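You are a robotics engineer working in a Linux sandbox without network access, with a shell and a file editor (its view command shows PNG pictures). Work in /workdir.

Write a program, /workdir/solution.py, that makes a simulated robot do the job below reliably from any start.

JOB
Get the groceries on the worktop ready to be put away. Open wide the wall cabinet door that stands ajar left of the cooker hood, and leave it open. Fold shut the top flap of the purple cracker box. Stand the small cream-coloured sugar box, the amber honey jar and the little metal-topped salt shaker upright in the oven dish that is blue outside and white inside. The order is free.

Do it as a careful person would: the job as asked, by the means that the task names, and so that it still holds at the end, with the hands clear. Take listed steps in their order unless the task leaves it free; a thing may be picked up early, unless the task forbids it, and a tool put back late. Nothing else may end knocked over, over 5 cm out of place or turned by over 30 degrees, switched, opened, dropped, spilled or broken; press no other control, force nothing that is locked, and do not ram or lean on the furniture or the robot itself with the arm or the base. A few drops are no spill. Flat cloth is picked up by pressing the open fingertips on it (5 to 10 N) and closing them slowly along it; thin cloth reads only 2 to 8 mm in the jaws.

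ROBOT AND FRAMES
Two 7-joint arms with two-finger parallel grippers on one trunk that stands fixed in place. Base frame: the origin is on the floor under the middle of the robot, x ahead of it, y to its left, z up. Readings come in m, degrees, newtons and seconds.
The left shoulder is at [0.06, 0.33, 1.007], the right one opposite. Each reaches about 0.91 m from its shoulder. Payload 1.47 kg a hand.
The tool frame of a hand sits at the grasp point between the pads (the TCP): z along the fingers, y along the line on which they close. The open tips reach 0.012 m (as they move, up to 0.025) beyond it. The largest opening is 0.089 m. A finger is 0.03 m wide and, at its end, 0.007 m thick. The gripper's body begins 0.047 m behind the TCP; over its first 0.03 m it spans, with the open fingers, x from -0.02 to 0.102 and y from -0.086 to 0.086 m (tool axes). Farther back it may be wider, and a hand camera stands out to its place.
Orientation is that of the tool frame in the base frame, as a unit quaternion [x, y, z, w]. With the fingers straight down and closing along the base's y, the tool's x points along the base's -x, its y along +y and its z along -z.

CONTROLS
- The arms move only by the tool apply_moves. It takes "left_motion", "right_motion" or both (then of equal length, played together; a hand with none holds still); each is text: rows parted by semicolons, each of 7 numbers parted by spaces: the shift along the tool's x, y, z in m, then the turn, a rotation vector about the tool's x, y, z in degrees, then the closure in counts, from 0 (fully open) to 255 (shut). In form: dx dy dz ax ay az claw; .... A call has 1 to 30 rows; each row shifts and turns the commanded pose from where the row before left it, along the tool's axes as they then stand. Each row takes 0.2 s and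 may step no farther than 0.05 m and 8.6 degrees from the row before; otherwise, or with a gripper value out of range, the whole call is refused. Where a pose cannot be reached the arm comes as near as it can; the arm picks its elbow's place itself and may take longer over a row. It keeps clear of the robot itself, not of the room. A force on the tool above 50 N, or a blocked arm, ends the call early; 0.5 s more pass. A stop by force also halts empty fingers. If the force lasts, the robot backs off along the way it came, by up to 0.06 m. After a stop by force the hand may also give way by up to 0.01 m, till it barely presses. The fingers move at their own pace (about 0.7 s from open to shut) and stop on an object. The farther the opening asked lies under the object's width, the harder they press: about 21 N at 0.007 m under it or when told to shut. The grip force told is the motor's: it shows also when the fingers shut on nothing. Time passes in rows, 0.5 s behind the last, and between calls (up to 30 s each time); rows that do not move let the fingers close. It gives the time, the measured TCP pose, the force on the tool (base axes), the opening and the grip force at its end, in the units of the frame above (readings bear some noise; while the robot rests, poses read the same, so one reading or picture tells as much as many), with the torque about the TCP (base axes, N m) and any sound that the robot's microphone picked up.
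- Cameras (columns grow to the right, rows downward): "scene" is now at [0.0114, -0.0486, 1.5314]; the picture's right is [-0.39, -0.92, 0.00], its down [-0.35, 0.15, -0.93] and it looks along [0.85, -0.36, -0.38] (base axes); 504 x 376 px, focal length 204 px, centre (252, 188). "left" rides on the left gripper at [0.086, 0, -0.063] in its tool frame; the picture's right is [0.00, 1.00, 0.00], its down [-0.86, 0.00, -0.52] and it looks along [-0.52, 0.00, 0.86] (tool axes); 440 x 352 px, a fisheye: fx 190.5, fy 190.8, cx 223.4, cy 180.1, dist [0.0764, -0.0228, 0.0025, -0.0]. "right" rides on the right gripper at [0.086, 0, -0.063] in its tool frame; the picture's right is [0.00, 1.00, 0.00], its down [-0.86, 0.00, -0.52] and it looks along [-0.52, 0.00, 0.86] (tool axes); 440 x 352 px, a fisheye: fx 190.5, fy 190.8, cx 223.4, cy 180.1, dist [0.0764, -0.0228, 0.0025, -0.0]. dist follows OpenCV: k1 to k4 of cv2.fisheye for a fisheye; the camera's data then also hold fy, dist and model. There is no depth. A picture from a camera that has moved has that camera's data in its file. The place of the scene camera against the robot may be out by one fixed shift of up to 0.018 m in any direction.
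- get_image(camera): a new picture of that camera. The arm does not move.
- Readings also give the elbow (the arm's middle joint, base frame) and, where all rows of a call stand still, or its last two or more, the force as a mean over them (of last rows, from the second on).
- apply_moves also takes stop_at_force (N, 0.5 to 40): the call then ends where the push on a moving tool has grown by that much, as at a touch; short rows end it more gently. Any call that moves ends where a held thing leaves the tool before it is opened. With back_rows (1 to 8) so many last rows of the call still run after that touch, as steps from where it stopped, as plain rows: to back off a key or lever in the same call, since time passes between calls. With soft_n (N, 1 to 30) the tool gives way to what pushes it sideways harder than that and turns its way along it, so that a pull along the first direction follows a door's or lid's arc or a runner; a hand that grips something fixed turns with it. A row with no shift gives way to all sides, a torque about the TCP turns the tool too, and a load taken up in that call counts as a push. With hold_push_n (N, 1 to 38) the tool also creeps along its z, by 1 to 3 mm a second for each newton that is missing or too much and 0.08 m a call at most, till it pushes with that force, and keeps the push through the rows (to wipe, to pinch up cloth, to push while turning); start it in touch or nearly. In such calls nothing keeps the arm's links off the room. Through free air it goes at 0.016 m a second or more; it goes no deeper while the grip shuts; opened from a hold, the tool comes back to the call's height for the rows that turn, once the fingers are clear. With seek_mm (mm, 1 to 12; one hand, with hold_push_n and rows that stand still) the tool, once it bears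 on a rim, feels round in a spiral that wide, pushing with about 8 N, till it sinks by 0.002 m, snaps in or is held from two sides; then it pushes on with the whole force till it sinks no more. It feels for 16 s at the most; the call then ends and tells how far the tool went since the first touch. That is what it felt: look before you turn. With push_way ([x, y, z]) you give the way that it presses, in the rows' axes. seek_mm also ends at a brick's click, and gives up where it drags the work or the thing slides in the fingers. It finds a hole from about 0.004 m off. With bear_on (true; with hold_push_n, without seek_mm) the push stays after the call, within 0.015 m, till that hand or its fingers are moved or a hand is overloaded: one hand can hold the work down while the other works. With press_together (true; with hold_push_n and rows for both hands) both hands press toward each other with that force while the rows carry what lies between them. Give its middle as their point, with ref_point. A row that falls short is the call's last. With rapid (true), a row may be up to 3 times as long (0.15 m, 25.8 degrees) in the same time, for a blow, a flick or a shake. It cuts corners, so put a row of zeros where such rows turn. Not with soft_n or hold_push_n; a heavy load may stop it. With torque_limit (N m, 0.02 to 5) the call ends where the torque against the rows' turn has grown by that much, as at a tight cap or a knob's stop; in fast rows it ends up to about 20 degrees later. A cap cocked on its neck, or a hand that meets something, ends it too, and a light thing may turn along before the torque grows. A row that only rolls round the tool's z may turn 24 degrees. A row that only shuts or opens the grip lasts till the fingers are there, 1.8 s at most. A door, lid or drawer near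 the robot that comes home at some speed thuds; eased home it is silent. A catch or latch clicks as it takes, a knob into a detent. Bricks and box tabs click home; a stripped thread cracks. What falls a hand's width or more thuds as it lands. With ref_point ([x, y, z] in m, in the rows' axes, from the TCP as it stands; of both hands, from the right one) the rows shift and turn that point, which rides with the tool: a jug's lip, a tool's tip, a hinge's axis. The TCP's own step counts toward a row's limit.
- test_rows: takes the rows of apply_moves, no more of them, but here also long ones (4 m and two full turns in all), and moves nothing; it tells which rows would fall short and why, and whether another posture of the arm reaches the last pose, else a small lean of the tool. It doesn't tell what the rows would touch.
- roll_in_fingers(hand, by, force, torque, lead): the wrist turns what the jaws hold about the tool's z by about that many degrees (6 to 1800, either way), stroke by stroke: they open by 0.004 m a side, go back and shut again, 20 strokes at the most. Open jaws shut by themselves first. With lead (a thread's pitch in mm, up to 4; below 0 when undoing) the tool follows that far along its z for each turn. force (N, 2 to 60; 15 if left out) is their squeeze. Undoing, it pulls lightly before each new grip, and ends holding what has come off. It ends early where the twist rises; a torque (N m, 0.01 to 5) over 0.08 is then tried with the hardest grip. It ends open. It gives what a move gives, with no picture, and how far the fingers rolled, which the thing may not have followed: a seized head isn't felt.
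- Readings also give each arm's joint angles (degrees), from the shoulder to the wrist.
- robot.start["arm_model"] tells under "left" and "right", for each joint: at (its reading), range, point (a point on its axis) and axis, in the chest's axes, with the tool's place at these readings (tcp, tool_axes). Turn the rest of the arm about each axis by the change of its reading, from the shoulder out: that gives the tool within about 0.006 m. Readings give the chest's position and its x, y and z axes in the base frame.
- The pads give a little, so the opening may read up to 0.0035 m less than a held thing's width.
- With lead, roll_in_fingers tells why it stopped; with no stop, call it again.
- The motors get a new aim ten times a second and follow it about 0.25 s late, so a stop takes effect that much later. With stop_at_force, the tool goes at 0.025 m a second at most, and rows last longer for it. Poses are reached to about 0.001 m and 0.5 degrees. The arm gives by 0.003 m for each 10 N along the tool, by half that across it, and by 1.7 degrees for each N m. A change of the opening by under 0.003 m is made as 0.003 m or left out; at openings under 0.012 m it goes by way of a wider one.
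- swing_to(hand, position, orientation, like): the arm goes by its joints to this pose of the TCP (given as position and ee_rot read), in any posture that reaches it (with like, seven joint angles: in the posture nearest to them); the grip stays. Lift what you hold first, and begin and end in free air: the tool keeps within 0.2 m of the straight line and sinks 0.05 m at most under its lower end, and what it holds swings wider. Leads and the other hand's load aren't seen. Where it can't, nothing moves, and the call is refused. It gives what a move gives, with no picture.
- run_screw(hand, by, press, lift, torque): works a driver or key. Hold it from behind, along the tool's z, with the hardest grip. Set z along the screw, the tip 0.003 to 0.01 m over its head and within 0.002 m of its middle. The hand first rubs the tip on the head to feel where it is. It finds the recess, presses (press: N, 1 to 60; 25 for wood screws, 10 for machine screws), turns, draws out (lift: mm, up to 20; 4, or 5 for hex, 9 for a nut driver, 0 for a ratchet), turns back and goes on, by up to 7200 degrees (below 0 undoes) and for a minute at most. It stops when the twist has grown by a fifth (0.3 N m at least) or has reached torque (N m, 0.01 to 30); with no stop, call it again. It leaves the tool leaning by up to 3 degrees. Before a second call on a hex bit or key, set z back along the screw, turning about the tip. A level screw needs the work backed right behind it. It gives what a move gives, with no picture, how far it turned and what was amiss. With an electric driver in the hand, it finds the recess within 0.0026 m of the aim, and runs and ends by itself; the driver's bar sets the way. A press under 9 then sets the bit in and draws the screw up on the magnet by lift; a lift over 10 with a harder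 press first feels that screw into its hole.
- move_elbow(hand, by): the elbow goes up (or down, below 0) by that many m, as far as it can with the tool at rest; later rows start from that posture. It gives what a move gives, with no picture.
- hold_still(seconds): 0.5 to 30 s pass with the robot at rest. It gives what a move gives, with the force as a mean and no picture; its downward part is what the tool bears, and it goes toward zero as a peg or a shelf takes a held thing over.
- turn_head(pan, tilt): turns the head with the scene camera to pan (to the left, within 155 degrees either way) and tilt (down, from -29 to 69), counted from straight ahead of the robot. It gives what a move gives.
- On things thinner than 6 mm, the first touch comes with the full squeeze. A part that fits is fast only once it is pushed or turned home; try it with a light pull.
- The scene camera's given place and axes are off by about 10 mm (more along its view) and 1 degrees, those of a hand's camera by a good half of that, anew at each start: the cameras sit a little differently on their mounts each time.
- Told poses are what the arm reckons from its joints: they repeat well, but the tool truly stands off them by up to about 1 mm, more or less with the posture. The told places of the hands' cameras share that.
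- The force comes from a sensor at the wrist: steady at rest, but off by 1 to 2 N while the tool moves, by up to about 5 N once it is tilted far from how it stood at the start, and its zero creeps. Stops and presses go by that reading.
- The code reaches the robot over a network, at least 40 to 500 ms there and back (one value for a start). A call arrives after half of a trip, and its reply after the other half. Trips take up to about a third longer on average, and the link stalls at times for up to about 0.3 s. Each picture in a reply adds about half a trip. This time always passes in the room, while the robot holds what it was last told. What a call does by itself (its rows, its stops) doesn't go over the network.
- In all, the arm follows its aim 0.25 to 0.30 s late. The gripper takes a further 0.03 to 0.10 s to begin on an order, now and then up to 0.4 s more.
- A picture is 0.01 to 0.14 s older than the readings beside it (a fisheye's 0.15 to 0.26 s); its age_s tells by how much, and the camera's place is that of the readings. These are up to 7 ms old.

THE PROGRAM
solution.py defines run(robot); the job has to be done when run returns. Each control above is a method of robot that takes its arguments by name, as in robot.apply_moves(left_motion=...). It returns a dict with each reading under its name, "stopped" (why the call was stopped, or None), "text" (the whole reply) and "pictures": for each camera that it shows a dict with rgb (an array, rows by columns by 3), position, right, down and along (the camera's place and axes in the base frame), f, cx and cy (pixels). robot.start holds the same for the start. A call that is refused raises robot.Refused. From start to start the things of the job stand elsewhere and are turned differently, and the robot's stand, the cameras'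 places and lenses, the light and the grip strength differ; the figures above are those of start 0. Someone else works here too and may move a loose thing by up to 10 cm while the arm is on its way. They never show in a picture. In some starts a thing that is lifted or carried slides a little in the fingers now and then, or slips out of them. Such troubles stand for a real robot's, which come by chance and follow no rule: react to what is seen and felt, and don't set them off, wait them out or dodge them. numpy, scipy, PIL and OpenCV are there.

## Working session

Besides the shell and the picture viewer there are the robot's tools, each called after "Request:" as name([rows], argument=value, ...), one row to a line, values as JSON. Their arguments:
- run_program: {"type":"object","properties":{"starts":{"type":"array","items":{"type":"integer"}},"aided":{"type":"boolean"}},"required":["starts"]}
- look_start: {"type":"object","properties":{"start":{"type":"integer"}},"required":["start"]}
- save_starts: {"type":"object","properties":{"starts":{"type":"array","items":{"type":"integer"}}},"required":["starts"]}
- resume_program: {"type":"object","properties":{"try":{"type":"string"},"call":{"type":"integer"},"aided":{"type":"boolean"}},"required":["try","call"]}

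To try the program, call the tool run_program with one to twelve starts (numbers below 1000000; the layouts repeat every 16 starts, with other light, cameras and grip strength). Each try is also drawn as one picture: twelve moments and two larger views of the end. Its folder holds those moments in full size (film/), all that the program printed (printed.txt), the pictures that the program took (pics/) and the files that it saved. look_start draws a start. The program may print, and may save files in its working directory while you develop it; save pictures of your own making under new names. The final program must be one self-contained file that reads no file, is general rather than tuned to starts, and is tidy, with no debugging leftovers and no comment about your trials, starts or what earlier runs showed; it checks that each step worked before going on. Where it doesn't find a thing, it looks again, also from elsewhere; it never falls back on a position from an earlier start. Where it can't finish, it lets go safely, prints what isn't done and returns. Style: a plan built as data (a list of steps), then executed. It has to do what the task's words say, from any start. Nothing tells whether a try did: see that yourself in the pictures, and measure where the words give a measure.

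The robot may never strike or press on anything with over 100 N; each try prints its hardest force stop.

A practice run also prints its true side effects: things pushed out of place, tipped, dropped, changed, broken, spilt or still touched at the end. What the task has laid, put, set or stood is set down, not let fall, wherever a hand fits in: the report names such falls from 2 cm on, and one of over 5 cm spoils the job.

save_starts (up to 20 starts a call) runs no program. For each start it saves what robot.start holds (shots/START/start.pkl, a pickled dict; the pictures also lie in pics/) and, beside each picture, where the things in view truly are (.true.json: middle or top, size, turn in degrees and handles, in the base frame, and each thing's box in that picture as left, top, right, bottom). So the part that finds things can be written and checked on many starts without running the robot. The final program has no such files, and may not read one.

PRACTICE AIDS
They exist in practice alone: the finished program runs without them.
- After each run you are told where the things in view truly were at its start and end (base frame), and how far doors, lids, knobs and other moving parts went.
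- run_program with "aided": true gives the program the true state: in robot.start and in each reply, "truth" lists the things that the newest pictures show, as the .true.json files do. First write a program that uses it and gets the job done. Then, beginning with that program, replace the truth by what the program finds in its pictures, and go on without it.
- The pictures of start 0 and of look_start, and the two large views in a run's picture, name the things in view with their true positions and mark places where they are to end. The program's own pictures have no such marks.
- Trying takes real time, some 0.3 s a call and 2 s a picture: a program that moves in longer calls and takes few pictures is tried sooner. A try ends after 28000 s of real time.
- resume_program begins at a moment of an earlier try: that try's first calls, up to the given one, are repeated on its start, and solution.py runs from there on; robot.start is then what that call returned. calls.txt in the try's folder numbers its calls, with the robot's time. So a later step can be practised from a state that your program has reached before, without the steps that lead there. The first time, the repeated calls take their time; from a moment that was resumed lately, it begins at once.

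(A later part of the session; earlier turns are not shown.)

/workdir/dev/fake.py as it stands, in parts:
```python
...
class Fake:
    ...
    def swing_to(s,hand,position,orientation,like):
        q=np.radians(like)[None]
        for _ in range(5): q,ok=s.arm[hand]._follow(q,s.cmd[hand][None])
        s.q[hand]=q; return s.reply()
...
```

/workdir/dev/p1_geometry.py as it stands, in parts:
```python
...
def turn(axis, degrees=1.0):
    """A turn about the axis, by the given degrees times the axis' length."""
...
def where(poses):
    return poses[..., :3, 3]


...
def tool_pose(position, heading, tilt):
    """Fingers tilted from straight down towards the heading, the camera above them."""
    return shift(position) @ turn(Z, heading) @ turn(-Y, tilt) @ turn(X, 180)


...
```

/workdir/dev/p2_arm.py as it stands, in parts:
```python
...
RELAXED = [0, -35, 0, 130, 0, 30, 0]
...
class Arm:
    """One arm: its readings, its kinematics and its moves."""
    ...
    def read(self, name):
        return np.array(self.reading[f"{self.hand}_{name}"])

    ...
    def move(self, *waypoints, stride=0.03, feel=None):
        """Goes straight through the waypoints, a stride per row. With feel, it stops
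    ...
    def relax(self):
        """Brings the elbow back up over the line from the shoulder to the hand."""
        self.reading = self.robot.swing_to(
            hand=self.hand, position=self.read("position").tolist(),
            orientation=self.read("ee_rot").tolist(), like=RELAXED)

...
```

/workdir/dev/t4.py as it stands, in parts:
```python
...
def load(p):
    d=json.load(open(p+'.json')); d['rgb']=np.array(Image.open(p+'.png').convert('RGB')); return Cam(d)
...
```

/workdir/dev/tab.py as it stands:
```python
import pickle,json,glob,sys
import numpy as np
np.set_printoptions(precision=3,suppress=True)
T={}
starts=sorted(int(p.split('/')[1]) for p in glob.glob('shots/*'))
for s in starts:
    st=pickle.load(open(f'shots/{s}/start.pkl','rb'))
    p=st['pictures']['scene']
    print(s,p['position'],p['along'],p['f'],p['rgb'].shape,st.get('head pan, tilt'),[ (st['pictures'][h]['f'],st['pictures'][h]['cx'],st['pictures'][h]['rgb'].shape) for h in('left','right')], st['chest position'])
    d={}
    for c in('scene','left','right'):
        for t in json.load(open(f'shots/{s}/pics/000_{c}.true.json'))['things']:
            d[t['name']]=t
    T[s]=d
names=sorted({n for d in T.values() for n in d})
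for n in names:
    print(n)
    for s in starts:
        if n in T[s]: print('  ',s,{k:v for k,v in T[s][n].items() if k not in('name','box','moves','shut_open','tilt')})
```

```bash
cd /workdir; python3 dev/tab.py 2>/dev/null | sed -n 17,200p | cut -c1-230; python3 -c "
import pickle
st=pickle.load(open('shots/0/start.pkl','rb'))
print(st['arm_model'])
print(st.keys())
"
```

```text
cracker box
   0 {'centre': [0.55, 0.19, 1.02], 'size': [0.15, 0.064, 0.211], 'yaw': -90.0, 'foot_top_z': [0.915, 1.126]}
   1 {'centre': [0.55, 0.14, 1.02], 'size': [0.15, 0.064, 0.211], 'yaw': -90.0, 'foot_top_z': [0.915, 1.126]}
   2 {'centre': [0.5, 0.24, 1.02], 'size': [0.15, 0.064, 0.211], 'yaw': -90.0, 'foot_top_z': [0.915, 1.126]}
   3 {'centre': [0.5, 0.19, 1.02], 'size': [0.15, 0.064, 0.211], 'yaw': -90.0, 'foot_top_z': [0.915, 1.126]}
   4 {'centre': [0.55, 0.19, 1.02], 'size': [0.15, 0.064, 0.211], 'yaw': -90.0, 'foot_top_z': [0.915, 1.126]}
   5 {'centre': [0.5, 0.14, 1.02], 'size': [0.15, 0.064, 0.211], 'yaw': -90.0, 'foot_top_z': [0.915, 1.126]}
   6 {'centre': [0.5, 0.24, 1.02], 'size': [0.15, 0.064, 0.211], 'yaw': -90.0, 'foot_top_z': [0.915, 1.126]}
   7 {'centre': [0.65, 0.29, 1.02], 'size': [0.15, 0.064, 0.211], 'yaw': -90.0, 'foot_top_z': [0.915, 1.126]}
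   8 {'centre': [0.6, 0.24, 1.02], 'size': [0.15, 0.064, 0.211], 'yaw': -90.0, 'foot_top_z': [0.915, 1.126]}
   9 {'centre': [0.55, 0.19, 1.02], 'size': [0.15, 0.064, 0.211], 'yaw': -90.0, 'foot_top_z': [0.915, 1.126]}
   10 {'centre': [0.5, 0.19, 1.02], 'size': [0.15, 0.064, 0.211], 'yaw': -90.0, 'foot_top_z': [0.915, 1.126]}
   11 {'centre': [0.55, 0.29, 1.02], 'size': [0.15, 0.064, 0.211], 'yaw': -90.0, 'foot_top_z': [0.915, 1.126]}
   12 {'centre': [0.6, 0.14, 1.02], 'size': [0.15, 0.064, 0.211], 'yaw': -90.0, 'foot_top_z': [0.915, 1.126]}
   13 {'centre': [0.6, 0.24, 1.02], 'size': [0.15, 0.064, 0.211], 'yaw': -90.0, 'foot_top_z': [0.915, 1.126]}
   14 {'centre': [0.45, 0.09, 1.02], 'size': [0.15, 0.064, 0.211], 'yaw': -90.0, 'foot_top_z': [0.915, 1.126]}
   15 {'centre': [0.55, 0.19, 1.02], 'size': [0.15, 0.064, 0.211], 'yaw': -90.0, 'foot_top_z': [0.915, 1.126]}
cracker box flap
   0 {'centre': [0.562, 0.19, 1.158], 'handles': [[0.549, 0.19, 1.183]], 'axis': [0.0, 1.0, 0.0], 'pivot': [0.582, 0.19, 1.127], 'now': 59.9}
   1 {'centre': [0.562, 0.14, 1.158], 'handles': [[0.549, 0.14, 1.183]], 'axis': [0.0, 1.0, 0.0], 'pivot': [0.582, 0.14, 1.127], 'now': 59.9}
   2 {'centre': [0.512, 0.24, 1.158], 'handles': [[0.499, 0.24, 1.183]], 'axis': [0.0, 1.0, 0.0], 'pivot': [0.532, 0.24, 1.127], 'now': 59.9}
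   3 {'centre': [0.512, 0.19, 1.158], 'handles': [[0.499, 0.19, 1.183]], 'axis': [0.0, 1.0, 0.0], 'pivot': [0.532, 0.19, 1.127], 'now': 59.9}
   4 {'centre': [0.562, 0.19, 1.158], 'handles': [[0.549, 0.19, 1.183]], 'axis': [0.0, 1.0, 0.0], 'pivot': [0.582, 0.19, 1.127], 'now': 59.9}
   5 {'centre': [0.512, 0.14, 1.158], 'handles': [[0.499, 0.14, 1.183]], 'axis': [0.0, 1.0, 0.0], 'pivot': [0.532, 0.14, 1.127], 'now': 59.9}
   6 {'centre': [0.512, 0.24, 1.158], 'handles': [[0.499, 0.24, 1.183]], 'axis': [0.0, 1.0, 0.0], 'pivot': [0.532, 0.24, 1.127], 'now': 59.9}
   7 {'centre': [0.662, 0.29, 1.158], 'handles': [[0.649, 0.29, 1.183]], 'axis': [0.0, 1.0, 0.0], 'pivot': [0.682, 0.29, 1.127], 'now': 59.9}
   8 {'centre': [0.612, 0.24, 1.158], 'handles': [[0.599, 0.24, 1.183]], 'axis': [0.0, 1.0, 0.0], 'pivot': [0.632, 0.24, 1.127], 'now': 59.9}
   9 {'centre': [0.562, 0.19, 1.158], 'handles': [[0.549, 0.19, 1.183]], 'axis': [0.0, 1.0, 0.0], 'pivot': [0.582, 0.19, 1.127], 'now': 59.9}
   10 {'centre': [0.512, 0.19, 1.158], 'handles': [[0.499, 0.19, 1.183]], 'axis': [0.0, 1.0, 0.0], 'pivot': [0.532, 0.19, 1.127], 'now': 59.9}
   11 {'centre': [0.562, 0.29, 1.158], 'handles': [[0.549, 0.29, 1.183]], 'axis': [0.0, 1.0, 0.0], 'pivot': [0.582, 0.29, 1.127], 'now': 59.9}
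   12 {'centre': [0.612, 0.14, 1.158], 'handles': [[0.599, 0.14, 1.183]], 'axis': [0.0, 1.0, 0.0], 'pivot': [0.632, 0.14, 1.127], 'now': 59.9}
   13 {'centre': [0.612, 0.24, 1.158], 'handles': [[0.599, 0.24, 1.183]], 'axis': [0.0, 1.0, 0.0], 'pivot': [0.632, 0.24, 1.127], 'now': 59.9}
   14 {'centre': [0.462, 0.09, 1.158], 'handles': [[0.449, 0.09, 1.183]], 'axis': [0.0, 1.0, 0.0], 'pivot': [0.482, 0.09, 1.127], 'now': 59.9}
   15 {'centre': [0.562, 0.19, 1.158], 'handles': [[0.549, 0.19, 1.183]], 'axis': [0.0, 1.0, 0.0], 'pivot': [0.582, 0.19, 1.127], 'now': 59.9}
cracker sleeve
   0 {'centre': [0.55, 0.156, 1.019], 'size': [0.053, 0.053, 0.201], 'yaw': -70.0, 'foot_top_z': [0.919, 1.12]}
   1 {'centre': [0.55, 0.106, 1.019], 'size': [0.053, 0.053, 0.201], 'yaw': -70.0, 'foot_top_z': [0.919, 1.12]}
   2 {'centre': [0.5, 0.206, 1.019], 'size': [0.053, 0.053, 0.201], 'yaw': -70.0, 'foot_top_z': [0.919, 1.12]}
   3 {'centre': [0.5, 0.156, 1.019], 'size': [0.053, 0.053, 0.201], 'yaw': -70.0, 'foot_top_z': [0.919, 1.12]}
   4 {'centre': [0.55, 0.156, 1.019], 'size': [0.053, 0.053, 0.201], 'yaw': -70.0, 'foot_top_z': [0.919, 1.12]}
   5 {'centre': [0.5, 0.106, 1.019], 'size': [0.053, 0.053, 0.201], 'yaw': -70.0, 'foot_top_z': [0.919, 1.12]}
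   6 {'centre': [0.5, 0.206, 1.019], 'size': [0.053, 0.053, 0.201], 'yaw': -70.0, 'foot_top_z': [0.919, 1.12]}
   7 {'centre': [0.65, 0.256, 1.019], 'size': [0.053, 0.053, 0.201], 'yaw': -70.0, 'foot_top_z': [0.919, 1.12]}
   8 {'centre': [0.6, 0.206, 1.019], 'size': [0.053, 0.053, 0.201], 'yaw': -70.0, 'foot_top_z': [0.919, 1.12]}
   9 {'centre': [0.55, 0.156, 1.019], 'size': [0.053, 0.053, 0.201], 'yaw': -70.0, 'foot_top_z': [0.919, 1.12]}
   10 {'centre': [0.5, 0.156, 1.019], 'size': [0.053, 0.053, 0.201], 'yaw': -70.0, 'foot_top_z': [0.919, 1.12]}
   11 {'centre': [0.55, 0.256, 1.019], 'size': [0.053, 0.053, 0.201], 'yaw': -70.0, 'foot_top_z': [0.919, 1.12]}
   12 {'centre': [0.6, 0.106, 1.019], 'size': [0.053, 0.053, 0.201], 'yaw': -70.0, 'foot_top_z': [0.919, 1.12]}
   13 {'centre': [0.6, 0.206, 1.019], 'size': [0.053, 0.053, 0.201], 'yaw': -70.0, 'foot_top_z': [0.919, 1.12]}
   14 {'centre': [0.45, 0.056, 1.019], 'size': [0.053, 0.053, 0.201], 'yaw': -70.0, 'foot_top_z': [0.919, 1.12]}
   15 {'centre': [0.55, 0.156, 1.019], 'size': [0.053, 0.053, 0.201], 'yaw': -70.0, 'foot_top_z': [0.919, 1.12]}
honey jar
   0 {'centre': [0.482, -0.318, 0.963], 'size': [0.07, 0.07, 0.096], 'yaw': -100.0, 'foot_top_z': [0.915, 1.011]}
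   1 {'centre': [0.545, -0.332, 0.963], 'size': [0.07, 0.07, 0.096], 'yaw': -159.0, 'foot_top_z': [0.915, 1.011]}
   2 {'centre': [0.43, -0.202, 0.963], 'size': [0.07, 0.07, 0.096], 'yaw': -148.0, 'foot_top_z': [0.915, 1.011]}
   3 {'centre': [0.445, -0.35, 0.963], 'size': [0.07, 0.07, 0.096], 'yaw': 31.0, 'foot_top_z': [0.915, 1.011]}
   4 {'centre': [0.478, -0.273, 0.963], 'size': [0.07, 0.07, 0.096], 'yaw': 24.0, 'foot_top_z': [0.915, 1.011]}
   5 {'centre': [0.503, -0.305, 0.963], 'size': [0.07, 0.07, 0.096], 'yaw': 80.0, 'foot_top_z': [0.915, 1.011]}
   6 {'centre': [0.486, -0.241, 0.963], 'size': [0.07, 0.07, 0.096], 'yaw': 95.0, 'foot_top_z': [0.915, 1.011]}
   7 {'centre': [0.579, -0.199, 0.963], 'size': [0.07, 0.07, 0.096], 'yaw': -88.0, 'foot_top_z': [0.915, 1.011]}
   8 {'centre': [0.589, -0.281, 0.963], 'size': [0.07, 0.07, 0.096], 'yaw': 160.0, 'foot_top_z': [0.915, 1.011]}
   9 {'centre': [0.52, -0.26, 0.963], 'size': [0.07, 0.07, 0.096], 'yaw': -90.0, 'foot_top_z': [0.915, 1.011]}
   10 {'centre': [0.507, -0.231, 0.963], 'size': [0.07, 0.07, 0.096], 'yaw': -67.0, 'foot_top_z': [0.915, 1.011]}
   11 {'centre': [0.463, -0.223, 0.963], 'size': [0.07, 0.07, 0.096], 'yaw': 51.0, 'foot_top_z': [0.915, 1.011]}
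   12 {'centre': [0.546, -0.34, 0.963], 'size': [0.07, 0.07, 0.096], 'yaw': -153.0, 'foot_top_z': [0.915, 1.011]}
   13 {'centre': [0.574, -0.226, 0.963], 'size': [0.07, 0.07, 0.096], 'yaw': -166.0, 'foot_top_z': [0.915, 1.011]}
   14 {'centre': [0.375, -0.37, 0.963], 'size': [0.07, 0.07, 0.096], 'yaw': -57.0, 'foot_top_z': [0.915, 1.011]}
   15 {'centre': [0.543, -0.271, 0.963], 'size': [0.07, 0.07, 0.096], 'yaw': -150.0, 'foot_top_z': [0.915, 1.011]}
lid
   0 {'centre': [0.482, -0.318, 1.007], 'size': [0.06, 0.059, 0.014], 'yaw': -100.0, 'foot_top_z': [1.0, 1.014]}
   1 {'centre': [0.545, -0.332, 1.007], 'size': [0.06, 0.059, 0.014], 'yaw': -159.0, 'foot_top_z': [1.0, 1.014]}
   2 {'centre': [0.43, -0.202, 1.007], 'size': [0.06, 0.059, 0.014], 'yaw': -148.0, 'foot_top_z': [1.0, 1.014]}
   3 {'centre': [0.445, -0.35, 1.007], 'size': [0.06, 0.059, 0.014], 'yaw': 31.0, 'foot_top_z': [1.0, 1.014]}
   4 {'centre': [0.478, -0.273, 1.007], 'size': [0.06, 0.059, 0.014], 'yaw': 24.0, 'foot_top_z': [1.0, 1.014]}
   5 {'centre': [0.503, -0.305, 1.007], 'size': [0.06, 0.059, 0.014], 'yaw': 80.0, 'foot_top_z': [1.0, 1.014]}
   6 {'centre': [0.486, -0.241, 1.007], 'size': [0.06, 0.059, 0.014], 'yaw': 95.0, 'foot_top_z': [1.0, 1.014]}
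   7 {'centre': [0.579, -0.199, 1.007], 'size': [0.06, 0.059, 0.014], 'yaw': -88.0, 'foot_top_z': [1.0, 1.014]}
   8 {'centre': [0.589, -0.281, 1.007], 'size': [0.06, 0.059, 0.014], 'yaw': 160.0, 'foot_top_z': [1.0, 1.014]}
   9 {'centre': [0.52, -0.26, 1.007], 'size': [0.06, 0.059, 0.014], 'yaw': -90.0, 'foot_top_z': [1.0, 1.014]}
   10 {'centre': [0.507, -0.231, 1.007], 'size': [0.06, 0.059, 0.014], 'yaw': -67.0, 'foot_top_z': [1.0, 1.014]}
   11 {'centre': [0.463, -0.223, 1.007], 'size': [0.06, 0.059, 0.014], 'yaw': 51.0, 'foot_top_z': [1.0, 1.014]}
   12 {'centre': [0.546, -0.34, 1.007], 'size': [0.06, 0.059, 0.014], 'yaw': -153.0, 'foot_top_z': [1.0, 1.014]}
   13 {'centre': [0.574, -0.226, 1.007], 'size': [0.06, 0.059, 0.014], 'yaw': -166.0, 'foot_top_z': [1.0, 1.014]}
   14 {'centre': [0.375, -0.37, 1.007], 'size': [0.06, 0.059, 0.014], 'yaw': -57.0, 'foot_top_z': [1.0, 1.014]}
   15 {'centre': [0.543, -0.271, 1.007], 'size': [0.06, 0.059, 0.014], 'yaw': -150.0, 'foot_top_z': [1.0, 1.014]}
middle wall cabinet right door
   0 {'centre': [0.578, -0.589, 1.846], 'handles': [[0.469, -0.482, 1.59]], 'axis': [0.0, 0.0, 1.0], 'pivot': [0.663, -0.756, 1.467], 'now': 29.0}
   1 {'centre': [0.578, -0.639, 1.846], 'handles': [[0.469, -0.532, 1.59]], 'axis': [0.0, 0.0, 1.0], 'pivot': [0.663, -0.806, 1.467], 'now': 29.0}
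   2 {'centre': [0.528, -0.539, 1.846], 'handles': [[0.419, -0.432, 1.59]], 'axis': [0.0, 0.0, 1.0], 'pivot': [0.613, -0.706, 1.467], 'now': 29.0}
   3 {'centre': [0.528, -0.589, 1.846], 'handles': [[0.419, -0.482, 1.59]], 'axis': [0.0, 0.0, 1.0], 'pivot': [0.613, -0.756, 1.467], 'now': 29.0}
   4 {'centre': [0.578, -0.589, 1.846], 'handles': [[0.469, -0.482, 1.59]], 'axis': [0.0, 0.0, 1.0], 'pivot': [0.663, -0.756, 1.467], 'now': 29.0}
   5 {'centre': [0.528, -0.639, 1.846], 'handles': [[0.419, -0.532, 1.59]], 'axis': [0.0, 0.0, 1.0], 'pivot': [0.613, -0.806, 1.467], 'now': 29.0}
   6 {'centre': [0.528, -0.539, 1.846], 'handles': [[0.419, -0.432, 1.59]], 'axis': [0.0, 0.0, 1.0], 'pivot': [0.613, -0.706, 1.467], 'now': 29.0}
   7 {'centre': [0.678, -0.489, 1.846], 'handles': [[0.569, -0.382, 1.59]], 'axis': [0.0, 0.0, 1.0], 'pivot': [0.763, -0.656, 1.467], 'now': 29.0}
   8 {'centre': [0.628, -0.539, 1.846], 'handles': [[0.519, -0.432, 1.59]], 'axis': [0.0, 0.0, 1.0], 'pivot': [0.713, -0.706, 1.467], 'now': 29.0}
   9 {'centre': [0.578, -0.589, 1.846], 'handles': [[0.469, -0.482, 1.59]], 'axis': [0.0, 0.0, 1.0], 'pivot': [0.663, -0.756, 1.467], 'now': 29.0}
   10 {'centre': [0.528, -0.589, 1.846], 'handles': [[0.419, -0.482, 1.59]], 'axis': [0.0, 0.0, 1.0], 'pivot': [0.613, -0.756, 1.467], 'now': 29.0}
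   11 {'centre': [0.578, -0.489, 1.846], 'handles': [[0.469, -0.382, 1.59]], 'axis': [0.0, 0.0, 1.0], 'pivot': [0.663, -0.656, 1.467], 'now': 29.0}
   12 {'centre': [0.628, -0.639, 1.846], 'handles': [[0.519, -0.532, 1.59]], 'axis': [0.0, 0.0, 1.0], 'pivot': [0.713, -0.806, 1.467], 'now': 29.0}
   13 {'centre': [0.628, -0.539, 1.846], 'handles': [[0.519, -0.432, 1.59]], 'axis': [0.0, 0.0, 1.0], 'pivot': [0.713, -0.706, 1.467], 'now': 29.0}
   14 {'centre': [0.478, -0.689, 1.846], 'handles': [[0.369, -0.582, 1.59]], 'axis': [0.0, 0.0, 1.0], 'pivot': [0.563, -0.856, 1.467], 'now': 29.0}
   15 {'centre': [0.578, -0.589, 1.846], 'handles': [[0.469, -0.482, 1.59]], 'axis': [0.0, 0.0, 1.0], 'pivot': [0.663, -0.756, 1.467], 'now': 29.0}
oven dish
   0 {'centre': [0.699, -0.085, 0.945], 'size': [0.35, 0.22, 0.06], 'yaw': -6.0, 'foot_top_z': [0.915, 0.975], 'handles': [[0.533, -0.066, 0.971], [0.865, -0.104, 0.971]]}
   1 {'centre': [0.642, -0.11, 0.945], 'size': [0.35, 0.22, 0.06], 'yaw': 168.0, 'foot_top_z': [0.915, 0.975], 'handles': [[0.805, -0.145, 0.971], [0.479, -0.075, 0.971]]}
   2 {'centre': [0.584, 0.02, 0.945], 'size': [0.35, 0.22, 0.06], 'yaw': 178.0, 'foot_top_z': [0.915, 0.975], 'handles': [[0.751, 0.013, 0.971], [0.417, 0.027, 0.971]]}
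   3 {'centre': [0.607, -0.075, 0.945], 'size': [0.35, 0.22, 0.06], 'yaw': -9.0, 'foot_top_z': [0.915, 0.975], 'handles': [[0.442, -0.05, 0.971], [0.772, -0.1, 0.971]]}
   4 {'centre': [0.518, -0.07, 0.945], 'size': [0.35, 0.22, 0.06], 'yaw': 5.0, 'foot_top_z': [0.915, 0.975], 'handles': [[0.352, -0.085, 0.971], [0.684, -0.055, 0.971]]}
   5 {'centre': [0.56, -0.1, 0.945], 'size': [0.35, 0.22, 0.06], 'yaw': 0.0, 'foot_top_z': [0.915, 0.975], 'handles': [[0.393, -0.1, 0.971], [0.727, -0.1, 0.971]]}
   6 {'centre': [0.511, -0.021, 0.945], 'size': [0.35, 0.22, 0.06], 'yaw': -3.0, 'foot_top_z': [0.915, 0.975], 'handles': [[0.344, -0.013, 0.971], [0.678, -0.029, 0.971]]}
   7 {'centre': [0.623, 0.062, 0.945], 'size': [0.35, 0.22, 0.06], 'yaw': -2.0, 'foot_top_z': [0.915, 0.975], 'handles': [[0.456, 0.068, 0.971], [0.79, 0.056, 0.971]]}
   8 {'centre': [0.66, 0.0, 0.945], 'size': [0.35, 0.22, 0.06], 'yaw': 0.0, 'foot_top_z': [0.915, 0.975], 'handles': [[0.493, 0.0, 0.971], [0.827, 0.0, 0.971]]}
   9 {'centre': [0.733, -0.064, 0.945], 'size': [0.35, 0.22, 0.06], 'yaw': -14.0, 'foot_top_z': [0.915, 0.975], 'handles': [[0.571, -0.024, 0.971], [0.895, -0.104, 0.971]]}
   10 {'centre': [0.56, -0.05, 0.945], 'size': [0.35, 0.22, 0.06], 'yaw': 0.0, 'foot_top_z': [0.915, 0.975], 'handles': [[0.393, -0.05, 0.971], [0.727, -0.05, 0.971]]}
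   11 {'centre': [0.805, 0.069, 0.945], 'size': [0.35, 0.22, 0.06], 'yaw': -149.0, 'foot_top_z': [0.915, 0.975], 'handles': [[0.949, 0.154, 0.971], [0.661, -0.016, 0.971]]}
   12 {'centre': [0.754, -0.096, 0.945], 'size': [0.35, 0.22, 0.06], 'yaw': -178.0, 'foot_top_z': [0.915, 0.975], 'handles': [[0.921, -0.089, 0.971], [0.587, -0.103, 0.971]]}
   13 {'centre': [0.673, -0.042, 0.945], 'size': [0.35, 0.22, 0.06], 'yaw': -177.0, 'foot_top_z': [0.915, 0.975], 'handles': [[0.84, -0.032, 0.971], [0.506, -0.052, 0.971]]}
   14 {'centre': [0.665, -0.145, 0.945], 'size': [0.35, 0.22, 0.06], 'yaw': 169.0, 'foot_top_z': [0.915, 0.975], 'handles': [[0.829, -0.177, 0.971], [0.501, -0.113, 0.971]]}
   15 {'centre': [0.668, -0.065, 0.945], 'size': [0.35, 0.22, 0.06], 'yaw': -172.0, 'foot_top_z': [0.915, 0.975], 'handles': [[0.833, -0.042, 0.971], [0.503, -0.088, 0.971]]}
salt shaker
   0 {'centre': [0.799, -0.45, 0.959], 'size': [0.042, 0.042, 0.088], 'yaw': 148.0, 'foot_top_z': [0.915, 1.003]}
   1 {'centre': [0.712, -0.455, 0.959], 'size': [0.042, 0.042, 0.088], 'yaw': -179.0, 'foot_top_z': [0.915, 1.003]}
   2 {'centre': [0.834, -0.159, 0.959], 'size': [0.042, 0.042, 0.088], 'yaw': -134.0, 'foot_top_z': [0.915, 1.003]}
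   3 {'centre': [0.585, -0.321, 0.959], 'size': [0.042, 0.042, 0.088], 'yaw': -151.0, 'foot_top_z': [0.915, 1.003]}
   4 {'centre': [0.743, -0.357, 0.959], 'size': [0.042, 0.042, 0.088], 'yaw': -47.0, 'foot_top_z': [0.915, 1.003]}
   5 {'centre': [0.726, -0.34, 0.959], 'size': [0.042, 0.042, 0.088], 'yaw': 114.0, 'foot_top_z': [0.915, 1.003]}
   6 {'centre': [0.7, -0.265, 0.959], 'size': [0.042, 0.042, 0.088], 'yaw': -112.0, 'foot_top_z': [0.915, 1.003]}
   7 {'centre': [0.909, -0.336, 0.959], 'size': [0.042, 0.042, 0.088], 'yaw': 166.0, 'foot_top_z': [0.915, 1.003]}
   8 {'centre': [0.868, -0.296, 0.959], 'size': [0.042, 0.042, 0.088], 'yaw': 76.0, 'foot_top_z': [0.915, 1.003]}
   9 {'centre': [0.47, -0.35, 0.959], 'size': [0.042, 0.042, 0.088], 'yaw': 112.0, 'foot_top_z': [0.915, 1.003]}
   10 {'centre': [0.757, -0.209, 0.959], 'size': [0.042, 0.042, 0.088], 'yaw': 161.0, 'foot_top_z': [0.915, 1.003]}
   11 {'centre': [0.766, -0.341, 0.959], 'size': [0.042, 0.042, 0.088], 'yaw': 64.0, 'foot_top_z': [0.915, 1.003]}
   12 {'centre': [0.66, -0.433, 0.959], 'size': [0.042, 0.042, 0.088], 'yaw': 141.0, 'foot_top_z': [0.915, 1.003]}
   13 {'centre': [0.664, -0.374, 0.959], 'size': [0.042, 0.042, 0.088], 'yaw': -108.0, 'foot_top_z': [0.915, 1.003]}
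   14 {'centre': [0.794, -0.329, 0.959], 'size': [0.042, 0.042, 0.088], 'yaw': -46.0, 'foot_top_z': [0.915, 1.003]}
   15 {'centre': [0.715, -0.49, 0.959], 'size': [0.042, 0.042, 0.088], 'yaw': 125.0, 'foot_top_z': [0.915, 1.003]}
sugar box
   0 {'centre': [0.544, -0.578, 1.0], 'size': [0.09, 0.039, 0.171], 'yaw': 44.0, 'foot_top_z': [0.915, 1.086]}
   1 {'centre': [0.503, -0.502, 1.0], 'size': [0.09, 0.039, 0.171], 'yaw': 23.0, 'foot_top_z': [0.915, 1.086]}
   2 {'centre': [0.48, -0.387, 1.0], 'size': [0.09, 0.039, 0.171], 'yaw': 17.0, 'foot_top_z': [0.915, 1.086]}
   3 {'centre': [0.562, -0.462, 1.0], 'size': [0.09, 0.039, 0.171], 'yaw': -145.0, 'foot_top_z': [0.915, 1.086]}
   4 {'centre': [0.512, -0.422, 1.0], 'size': [0.09, 0.039, 0.171], 'yaw': 147.0, 'foot_top_z': [0.915, 1.086]}
   5 {'centre': [0.373, -0.508, 1.0], 'size': [0.09, 0.039, 0.171], 'yaw': -97.0, 'foot_top_z': [0.915, 1.086]}
   6 {'centre': [0.52, -0.344, 1.0], 'size': [0.09, 0.039, 0.171], 'yaw': 63.0, 'foot_top_z': [0.915, 1.086]}
   7 {'centre': [0.661, -0.401, 1.0], 'size': [0.09, 0.039, 0.171], 'yaw': -22.0, 'foot_top_z': [0.915, 1.086]}
   8 {'centre': [0.704, -0.548, 1.0], 'size': [0.09, 0.039, 0.171], 'yaw': 1.0, 'foot_top_z': [0.915, 1.086]}
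   9 {'centre': [0.537, -0.611, 1.0], 'size': [0.09, 0.039, 0.171], 'yaw': 89.0, 'foot_top_z': [0.915, 1.086]}
   10 {'centre': [0.403, -0.421, 1.0], 'size': [0.09, 0.039, 0.171], 'yaw': 5.0, 'foot_top_z': [0.915, 1.086]}
   11 {'centre': [0.688, -0.438, 1.0], 'size': [0.09, 0.039, 0.171], 'yaw': 124.0, 'foot_top_z': [0.915, 1.086]}
   12 {'centre': [0.648, -0.689, 1.0], 'size': [0.09, 0.039, 0.171], 'yaw': -48.0, 'foot_top_z': [0.915, 1.086]}
   13 {'centre': [0.708, -0.216, 1.0], 'size': [0.09, 0.039, 0.171], 'yaw': -167.0, 'foot_top_z': [0.915, 1.086]}
   14 {'centre': [0.343, -0.539, 1.0], 'size': [0.09, 0.039, 0.171], 'yaw': 158.0, 'foot_top_z': [0.915, 1.086]}
   15 {'centre': [0.704, -0.321, 1.0], 'size': [0.09, 0.039, 0.171], 'yaw': 173.0, 'foot_top_z': [0.915, 1.086]}
sugar box flap
   0 {'centre': [0.547, -0.581, 1.085], 'handles': [[0.558, -0.592, 1.087]], 'axis': [-0.72, -0.7, 0.0], 'pivot': [0.53, -0.564, 1.087], 'now': -0.0}
   1 {'centre': [0.505, -0.506, 1.085], 'handles': [[0.511, -0.521, 1.087]], 'axis': [-0.92, -0.38, 0.0], 'pivot': [0.496, -0.484, 1.087], 'now': -0.0}
   2 {'centre': [0.481, -0.391, 1.085], 'handles': [[0.486, -0.406, 1.087]], 'axis': [-0.96, -0.29, 0.0], 'pivot': [0.474, -0.368, 1.087], 'now': -0.0}
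   3 {'centre': [0.56, -0.459, 1.085], 'handles': [[0.55, -0.446, 1.087]], 'axis': [0.82, 0.58, 0.0], 'pivot': [0.573, -0.478, 1.087], 'now': -0.0}
   4 {'centre': [0.514, -0.419, 1.085], 'handles': [[0.523, -0.405, 1.087]], 'axis': [0.83, -0.55, 0.0], 'pivot': [0.501, -0.438, 1.087], 'now': -0.0}
   5 {'centre': [0.369, -0.507, 1.085], 'handles': [[0.353, -0.505, 1.087]], 'axis': [0.13, 0.99, 0.0], 'pivot': [0.392, -0.511, 1.087], 'now': -0.0}
   6 {'centre': [0.523, -0.346, 1.085], 'handles': [[0.538, -0.353, 1.087]], 'axis': [-0.45, -0.89, 0.0], 'pivot': [0.503, -0.335, 1.087], 'now': -0.0}
   7 {'centre': [0.66, -0.405, 1.085], 'handles': [[0.653, -0.42, 1.087]], 'axis': [-0.92, 0.38, 0.0], 'pivot': [0.668, -0.383, 1.087], 'now': -0.0}
   9 {'centre': [0.541, -0.611, 1.085], 'handles': [[0.557, -0.612, 1.087]], 'axis': [-0.03, -1.0, 0.0], 'pivot': [0.518, -0.61, 1.087], 'now': -0.0}
   10 {'centre': [0.403, -0.425, 1.085], 'handles': [[0.405, -0.441, 1.087]], 'axis': [-1.0, -0.09, 0.0], 'pivot': [0.401, -0.402, 1.087], 'now': -0.0}
   11 {'centre': [0.691, -0.436, 1.085], 'handles': [[0.705, -0.427, 1.087]], 'axis': [0.56, -0.83, 0.0], 'pivot': [0.672, -0.449, 1.087], 'now': -0.0}
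   13 {'centre': [0.707, -0.212, 1.085], 'handles': [[0.704, -0.196, 1.087]], 'axis': [0.98, 0.22, 0.0], 'pivot': [0.712, -0.235, 1.087], 'now': -0.0}
   14 {'centre': [0.344, -0.535, 1.085], 'handles': [[0.351, -0.52, 1.087]], 'axis': [0.93, -0.38, 0.0], 'pivot': [0.336, -0.557, 1.087], 'now': -0.0}
   15 {'centre': [0.704, -0.317, 1.085], 'handles': [[0.707, -0.301, 1.087]], 'axis': [0.99, -0.13, 0.0], 'pivot': [0.702, -0.34, 1.087], 'now': -0.0}
{'left': {'at': [87.08, -51.23, -32.65, 97.01, -30.96, 125.08, -133.79], 'range': [[-175.0, 175.0], [-116.0, 118.0], [-175.0, 175.0], [-3.0, 181.0], [-175.0, 175.0], [-95.0, 178.0], [-175.0, 175.0]], 'point': [[0.06, 0.33, 0.0], [0.06, 0.33, 0.0], [0.0484, 0.5581, 0.1835], [0.078, 0.5319, 0.218], [0.2743, 0.3849, 0.4693], [0.2743, 0.3849, 0.4693], [0.327, 0.33, 0.3723]], 'axis': [[0.0, 0.0, -1.0], [0.9987, 0.051, 0.0], [0.0398, -0.7786, -0.6263], [0.8237, 0.3804, -0.4206], [-0.5663, 0.5905, -0.5751], [0.7216, 0.6923, 0.0003], [-0.0005, 0.0002, 1.0]], 'slides': [False, False, False, False, False, False, False], 'tcp': [0.327, 0.33, 0.2225], 'tool_axes': [[-1.0, -0.0005, -0.0005], [-0.0005, 1.0, -0.0002], [0.0005, -0.0002, -1.0]]}, 'right': {'at': [60.35, -40.16, -28.45, 99.15, -20.05, 116.03, -151.23], 'range': [[-175.0, 175.0], [-116.0, 118.0], [-175.0, 175.0], [-3.0, 181.0], [-175.0, 175.0], [-95.0, 178.0], [-175.0, 175.0]], 'point': [[0.06, -0.33, 0.0], [0.06, -0.33, 0.0], [-0.0335, -0.4942, 0.2239], [0.0057, -0.4759, 0.2537], [0.2603, -0.3662, 0.4693], [0.2603, -0.3662, 0.4693], [0.3269, -0.3298, 0.3722]], 'axis': [[0.0, 0.0, 1.0], [-0.869, 0.4948, 0.0], [-0.3191, -0.5605, 0.7642], [-0.5839, 0.7514, 0.3073], [0.7877, 0.4329, 0.4382], [-0.4813, 0.8766, -0.001], [0.0, -0.0011, -1.0]], 'slides': [False, False, False, False, False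, False, False], 'tcp': [0.3269, -0.3299, 0.2224], 'tool_axes': [[-1.0, 0.0, 0.0], [0.0, 1.0, -0.0011], [0.0, -0.0011, -1.0]]}}
dict_keys(['stopped', 'text', 't', 'left_position', 'left_ee_rot', 'left_ft_force', 'left_moment', 'left_opening', 'left_grasp_force', 'left_joint angles', 'left_elbow', 'right_position', 'right_ee_rot', 'right_ft_force', 'right_moment', 'right_opening', 'right_grasp_force', 'right_joint angles', 'right_elbow', 'chest position', 'chest axes', 'head pan, tilt', 'pictures', 'arm_model'])
```

View /workdir/start0/pics/000_scene.png

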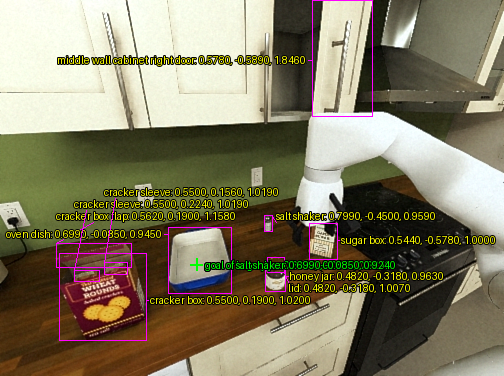

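```bash
cd /workdir; cat > dev/e4.py <<'EOF'

import time
np.set_printoptions(precision=4, suppress=True, linewidth=200)
def run(robot):
    arm = Arm(robot, 'right'); side=-1
    def show(tag):
        print(tag, 't=%.1f'%arm.reading['t'], where(arm.pose), arm.read('joint angles'), arm.read('elbow'), arm.reading['stopped'])
    def elbow(by):
        try:
            arm.reading = robot.move_elbow(hand='right', by=by); show('elbow %.2f'%by); print('    ', arm.reading['text'][:200].replace('\n',' | '))
        except robot.Refused as e: print('refused', by, e)
    show('start')
    elbow(0.3); elbow(0.1)
    arm.move(tool_pose([0.33, 0.33 * side, 1.24], 0, 0) @ turn(Z, 120 * side), tool_pose([0.36, 0.33 * side, 1.27], 0, 25) @ turn(Z, 50 * side), tool_pose([0.50, -0.33, 1.26], 0, 58), stride=0.04)
    show('home'); elbow(0.1); elbow(0.1)
    arm.relax(); show('relax'); print(arm.reading['text'][:300])
    arm.move(tool_pose([0.55, -0.40, 1.2], 90, 50), stride=0.04); show('aside'); elbow(0.2); elbow(0.2)
    arm.relax(); show('relax')
    arm.move(tool_pose([0.55, -0.10, 1.2], 20, 50), stride=0.04); show('back'); elbow(0.2); elbow(0.2)
    arm.move(tool_pose([0.75, -0.10, 1.2], 20, 60), stride=0.04); show('far'); elbow(-0.1); elbow(0.2)
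    for p,like in ((tool_pose([0.45,-0.33,1.33],0,120),[0,-20,0,130,0,-40,0]),(tool_pose([0.5,-0.33,1.26],0,58),RELAXED)):
        arm.reading=robot.swing_to(hand='right',position=where(p).tolist(),orientation=Rotation.from_matrix(p[:3,:3]).as_quat().tolist(),like=like); show('swing'); print(arm.reading['text'][:300])
    left = Arm(robot,'left'); arm=left
    p=tool_pose([0.42,0.33,1.28],0,52)
    try:
        arm.reading=robot.swing_to(hand='left',position=where(p).tolist(),orientation=Rotation.from_matrix(p[:3,:3]).as_quat().tolist(),like=RELAXED); show('swing left'); print(arm.reading['text'][:300])
    except robot.Refused as e: print('refused', e)
EOF
cat dev/p1_geometry.py dev/p2_arm.py dev/e4.py > solution.py
```

```text
(no output)
```

Request:
run_program(starts=[7], aided=true)

```text
start 7: the program crashed; ended at 35 s after 17 calls; force stops 0; side effects: none; picture: runs/007_start7/film.png
truly, at the start (base frame, m): middle wall cabinet right door middle [0.678, -0.489, 1.846], turned to 29.0 degrees (shut 0.0, open 100.0); cracker box flap middle [0.662, 0.29, 1.158], turned to 59.9 degrees (shut 0.0, open 190.0); sugar box middle [0.661, -0.401, 1.0], turned -22.0 degrees; oven dish middle [0.623, 0.062, 0.945], turned -2.0 degrees; honey jar middle [0.579, -0.199, 0.963], turned -88.0 degrees; salt shaker middle [0.909, -0.336, 0.959], turned 166.0 degrees; lid middle [0.579, -0.199, 1.007], turned -88.0 degrees; sugar box flap middle [0.66, -0.405, 1.085], turned to -0.0 degrees (shut 0.0, open 190.0); cracker sleeve middle [0.65, 0.324, 1.019], turned -90.0 degrees; cracker box middle [0.65, 0.29, 1.02], turned -90.0 degrees; cracker sleeve middle [0.65, 0.256, 1.019], turned -70.0 degrees
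truly, at the end (base frame, m): middle wall cabinet right door middle [0.678, -0.489, 1.846], turned to 29.0 degrees (shut 0.0, open 100.0); cracker box flap middle [0.662, 0.29, 1.158], turned to 59.9 degrees (shut 0.0, open 190.0); sugar box middle [0.661, -0.401, 1.0], turned -22.0 degrees; oven dish middle [0.623, 0.062, 0.945], turned -2.0 degrees; honey jar middle [0.579, -0.199, 0.963], turned -88.0 degrees; salt shaker middle [0.909, -0.336, 0.959], turned 166.0 degrees; lid middle [0.579, -0.199, 1.007], turned -88.0 degrees; sugar box flap middle [0.66, -0.405, 1.085], turned to -0.0 degrees (shut 0.0, open 190.0); cracker sleeve middle [0.65, 0.324, 1.019], turned -90.0 degrees; cracker box middle [0.65, 0.29, 1.02], turned -90.0 degrees; cracker sleeve middle [0.65, 0.256, 1.019], turned -70.0 degrees
truly, parts that move: middle wall cabinet right door turns from 0 (shut) to 100 (open) degrees: 29 at the start, 29 to 29 on the way, 29 at the end; cracker box flap turns from 0 (shut) to 190 (open) degrees: 59.9 at the start, 59.9 to 59.9 on the way, 59.9 at the end; sugar box flap turns from 0 (shut) to 190 (open) degrees: -0 at the start, -0 to -0 on the way, -0 at the end; front left burner knob turns from 0 (shut) to 160 (open) degrees: 0 at the start, 0 to 0 on the way, 0 at the end
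4  65.8  35.3 109.9 -99.9] [ 0.171  -0.4392  1.2609] None
back t=25.0 [ 0.5492 -0.1013  1.1997] [-59.7 -53.6  55.  116.3  70.7  57.3 -38.2] [-0.013  -0.1199  1.205 ] None
elbow 0.20 t=27.0 [ 0.5493 -0.1008  1.1994] [  9.8 -20.   14.2 122.    2.2  28.    3.9] [ 0.0059 -0.326   1.3   ] None
     t: 27.0 | left_position: [0.3272, 0.3303, 1.2294] | left_ee_rot: [-0.001, 1.0, 0.001, 0.0] | left_ft_force: [0.0, -0.2, 0.2] | left_moment: [0.02, 0.01, -0.01] | left_opening: 0.0889 | left_grasp_force: 0.1 | left_
elbow 0.20 t=27.9 [ 0.5492 -0.1009  1.2002] [  9.7 -20.1  14.3 121.9   2.5  28.    3.7] [ 0.0059 -0.326   1.3   ] None
     t: 27.9 | left_position: [0.3272, 0.3303, 1.2294] | left_ee_rot: [-0.001, 1.0, 0.001, 0.0] | left_ft_force: [0.1, -0.2, 0.1] | left_moment: [0.02, 0.03, -0.01] | left_opening: 0.0889 | left_grasp_force: 0.1 | left_
far t=30.6 [ 0.7496 -0.0999  1.2014] [ 7.2 14.9 12.4 91.2 -4.7 14.2  1.2] [ 0.182  -0.3029  1.277 ] None
elbow -0.10 t=32.9 [ 0.7495 -0.0992  1.2014] [-39.6  55.3  97.   84.6 -91.2  48.4  41.3] [ 0.2761 -0.4409  1.1791] None
     t: 32.9 | left_position: [0.3273, 0.3304, 1.2294] | left_ee_rot: [-0.001, 1.0, 0.001, 0.0] | left_ft_force: [0.0, 0.1, 0.1] | left_moment: [-0.03, 0.01, -0.01] | left_opening: 0.0889 | left_grasp_force: 0.0 | left_
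elbow 0.20 t=34.9 [ 0.7493 -0.1     1.2009] [ -9.4  16.8  31.   90.7 -19.1  15.2  11.1] [ 0.1909 -0.3239  1.274 ] None
     t: 34.9 | left_position: [0.3272, 0.3303, 1.2294] | left_ee_rot: [-0.001, 1.0, 0.001, 0.0] | left_ft_force: [-0.1, 0.0, -0.1] | left_moment: [-0.02, 0.0, 0.0] | left_opening: 0.0889 | left_grasp_force: 0.0 | left_j
Traceback (most recent call last):
  File "solution.py", line 389, in run
    arm.reading=robot.swing_to(hand='right',position=where(p).tolist(),orientation=Rotation.from_matrix(p[:3,:3]).as_quat().tolist(),like=like); show('swing'); print(arm.reading['text'][:300])
                ~~~~~~~~~~~~~~^^^^^^^^^^^^^^^^^^^^^^^^^^^^^^^^^^^^^^^^^^^^^^^^^^^^^^^^^^^^^^^^^^^^^^^^^^^^^^^^^^^^^^^^^^^^^^^^^^^^^^^^^^^^^^^^^
Refused: it found no way there; nothing moved
```

```bash
cd /workdir; grep -v '^     ' runs/007_start7/printed.txt | cut -c1-200 | head -40; cat runs/007_start7/calls.txt | cut -c1-150
```

```text
start t=0.0 [ 0.3269 -0.3301  1.2297] [  60.4  -40.2  -28.5   99.1  -20.1  116.  -151.2] [ 0.006  -0.4761  1.2608] None
elbow 0.30 t=1.2 [ 0.327  -0.33    1.2295] [  41.6  -35.   -21.5  100.   -13.2  112.6 -161.4] [-0.0229 -0.4291  1.2751] None
elbow 0.10 t=2.4 [ 0.3271 -0.3301  1.2295] [  28.6  -32.6  -15.3  100.3   -8.8  111.2 -167.6] [-0.0349 -0.397   1.2809] None
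home t=8.3 [ 0.5007 -0.3305  1.2594] [-20.2 -42.7  14.2 132.3  24.9  33.  -18.1] [-0.0871 -0.2618  1.2571] None
elbow 0.10 t=9.5 [ 0.4999 -0.3305  1.26  ] [ -5.6 -41.5   4.  133.3   7.3  30.3  -5.6] [-0.0941 -0.3111  1.261 ] None
elbow 0.10 t=10.6 [ 0.5    -0.3304  1.26  ] [ -5.6 -41.5   4.1 133.3   7.4  30.3  -5.6] [-0.0941 -0.3111  1.261 ] None
relax t=11.6 [ 0.5    -0.3305  1.2599] [ -0.4 -41.4   0.2 133.4   0.8  30.1  -0.8] [-0.094  -0.3291  1.2609] None
t: 11.6
left_position: [0.3272, 0.3303, 1.2294]
left_ee_rot: [-0.001, 1.0, 0.001, 0.0]
left_ft_force: [-0.1, 0.1, 0.0]
left_moment: [-0.04, -0.02, -0.01]
left_opening: 0.0889
left_grasp_force: 0.2
left_joint angles: [87.0, -51.2, -32.7, 97.0, -31.0, 125.1, -133.8]
left_elbow: [0.0779, 0.532, 1.2247]
aside t=14.6 [ 0.5502 -0.4008  1.1997] [103.6 -42.8 -94.5  67.9   7.2 101.8 -83.1] [ 0.1579 -0.5138  1.2187] None
elbow 0.20 t=16.0 [ 0.5503 -0.3999  1.2004] [ 114.1  -27.5 -124.9   66.2   27.8  107.1  -95.6] [ 0.1649 -0.4601  1.2531] None
elbow 0.20 t=17.2 [ 0.5502 -0.4002  1.2003] [ 124.   -23.2 -142.2   65.5   35.3  110.3  -99.9] [ 0.173  -0.439   1.2597] None
relax t=21.7 [ 0.5502 -0.4003  1.2006] [-56.5  23.   38.4  65.8  35.3 109.9 -99.9] [ 0.171  -0.4392  1.2609] None
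back t=25.0 [ 0.5492 -0.1013  1.1997] [-59.7 -53.6  55.  116.3  70.7  57.3 -38.2] [-0.013  -0.1199  1.205 ] None
elbow 0.20 t=27.0 [ 0.5493 -0.1008  1.1994] [  9.8 -20.   14.2 122.    2.2  28.    3.9] [ 0.0059 -0.326   1.3   ] None
elbow 0.20 t=27.9 [ 0.5492 -0.1009  1.2002] [  9.7 -20.1  14.3 121.9   2.5  28.    3.7] [ 0.0059 -0.326   1.3   ] None
far t=30.6 [ 0.7496 -0.0999  1.2014] [ 7.2 14.9 12.4 91.2 -4.7 14.2  1.2] [ 0.182  -0.3029  1.277 ] None
elbow -0.10 t=32.9 [ 0.7495 -0.0992  1.2014] [-39.6  55.3  97.   84.6 -91.2  48.4  41.3] [ 0.2761 -0.4409  1.1791] None
elbow 0.20 t=34.9 [ 0.7493 -0.1     1.2009] [ -9.4  16.8  31.   90.7 -19.1  15.2  11.1] [ 0.1909 -0.3239  1.274 ] None
Traceback (most recent call last):
  File "solution.py", line 389, in run
    arm.reading=robot.swing_to(hand='right',position=where(p).tolist(),orientation=Rotation.from_matrix(p[:3,:3]).as_quat().tolist(),like=like); show('swing'); print(arm.reading['text'][:300])
Refused: it found no way there; nothing moved
1 1.2 s move_elbow
2 2.4 s move_elbow
3 8.3 s apply_moves
4 9.5 s move_elbow
5 10.6 s move_elbow
6 11.6 s swing_to
7 14.6 s apply_moves
8 16.0 s move_elbow
9 17.2 s move_elbow
10 21.7 s swing_to
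11 25.0 s apply_moves
12 27.0 s move_elbow
13 27.9 s move_elbow
14 30.6 s apply_moves
15 32.9 s move_elbow
16 34.9 s move_elbow
```

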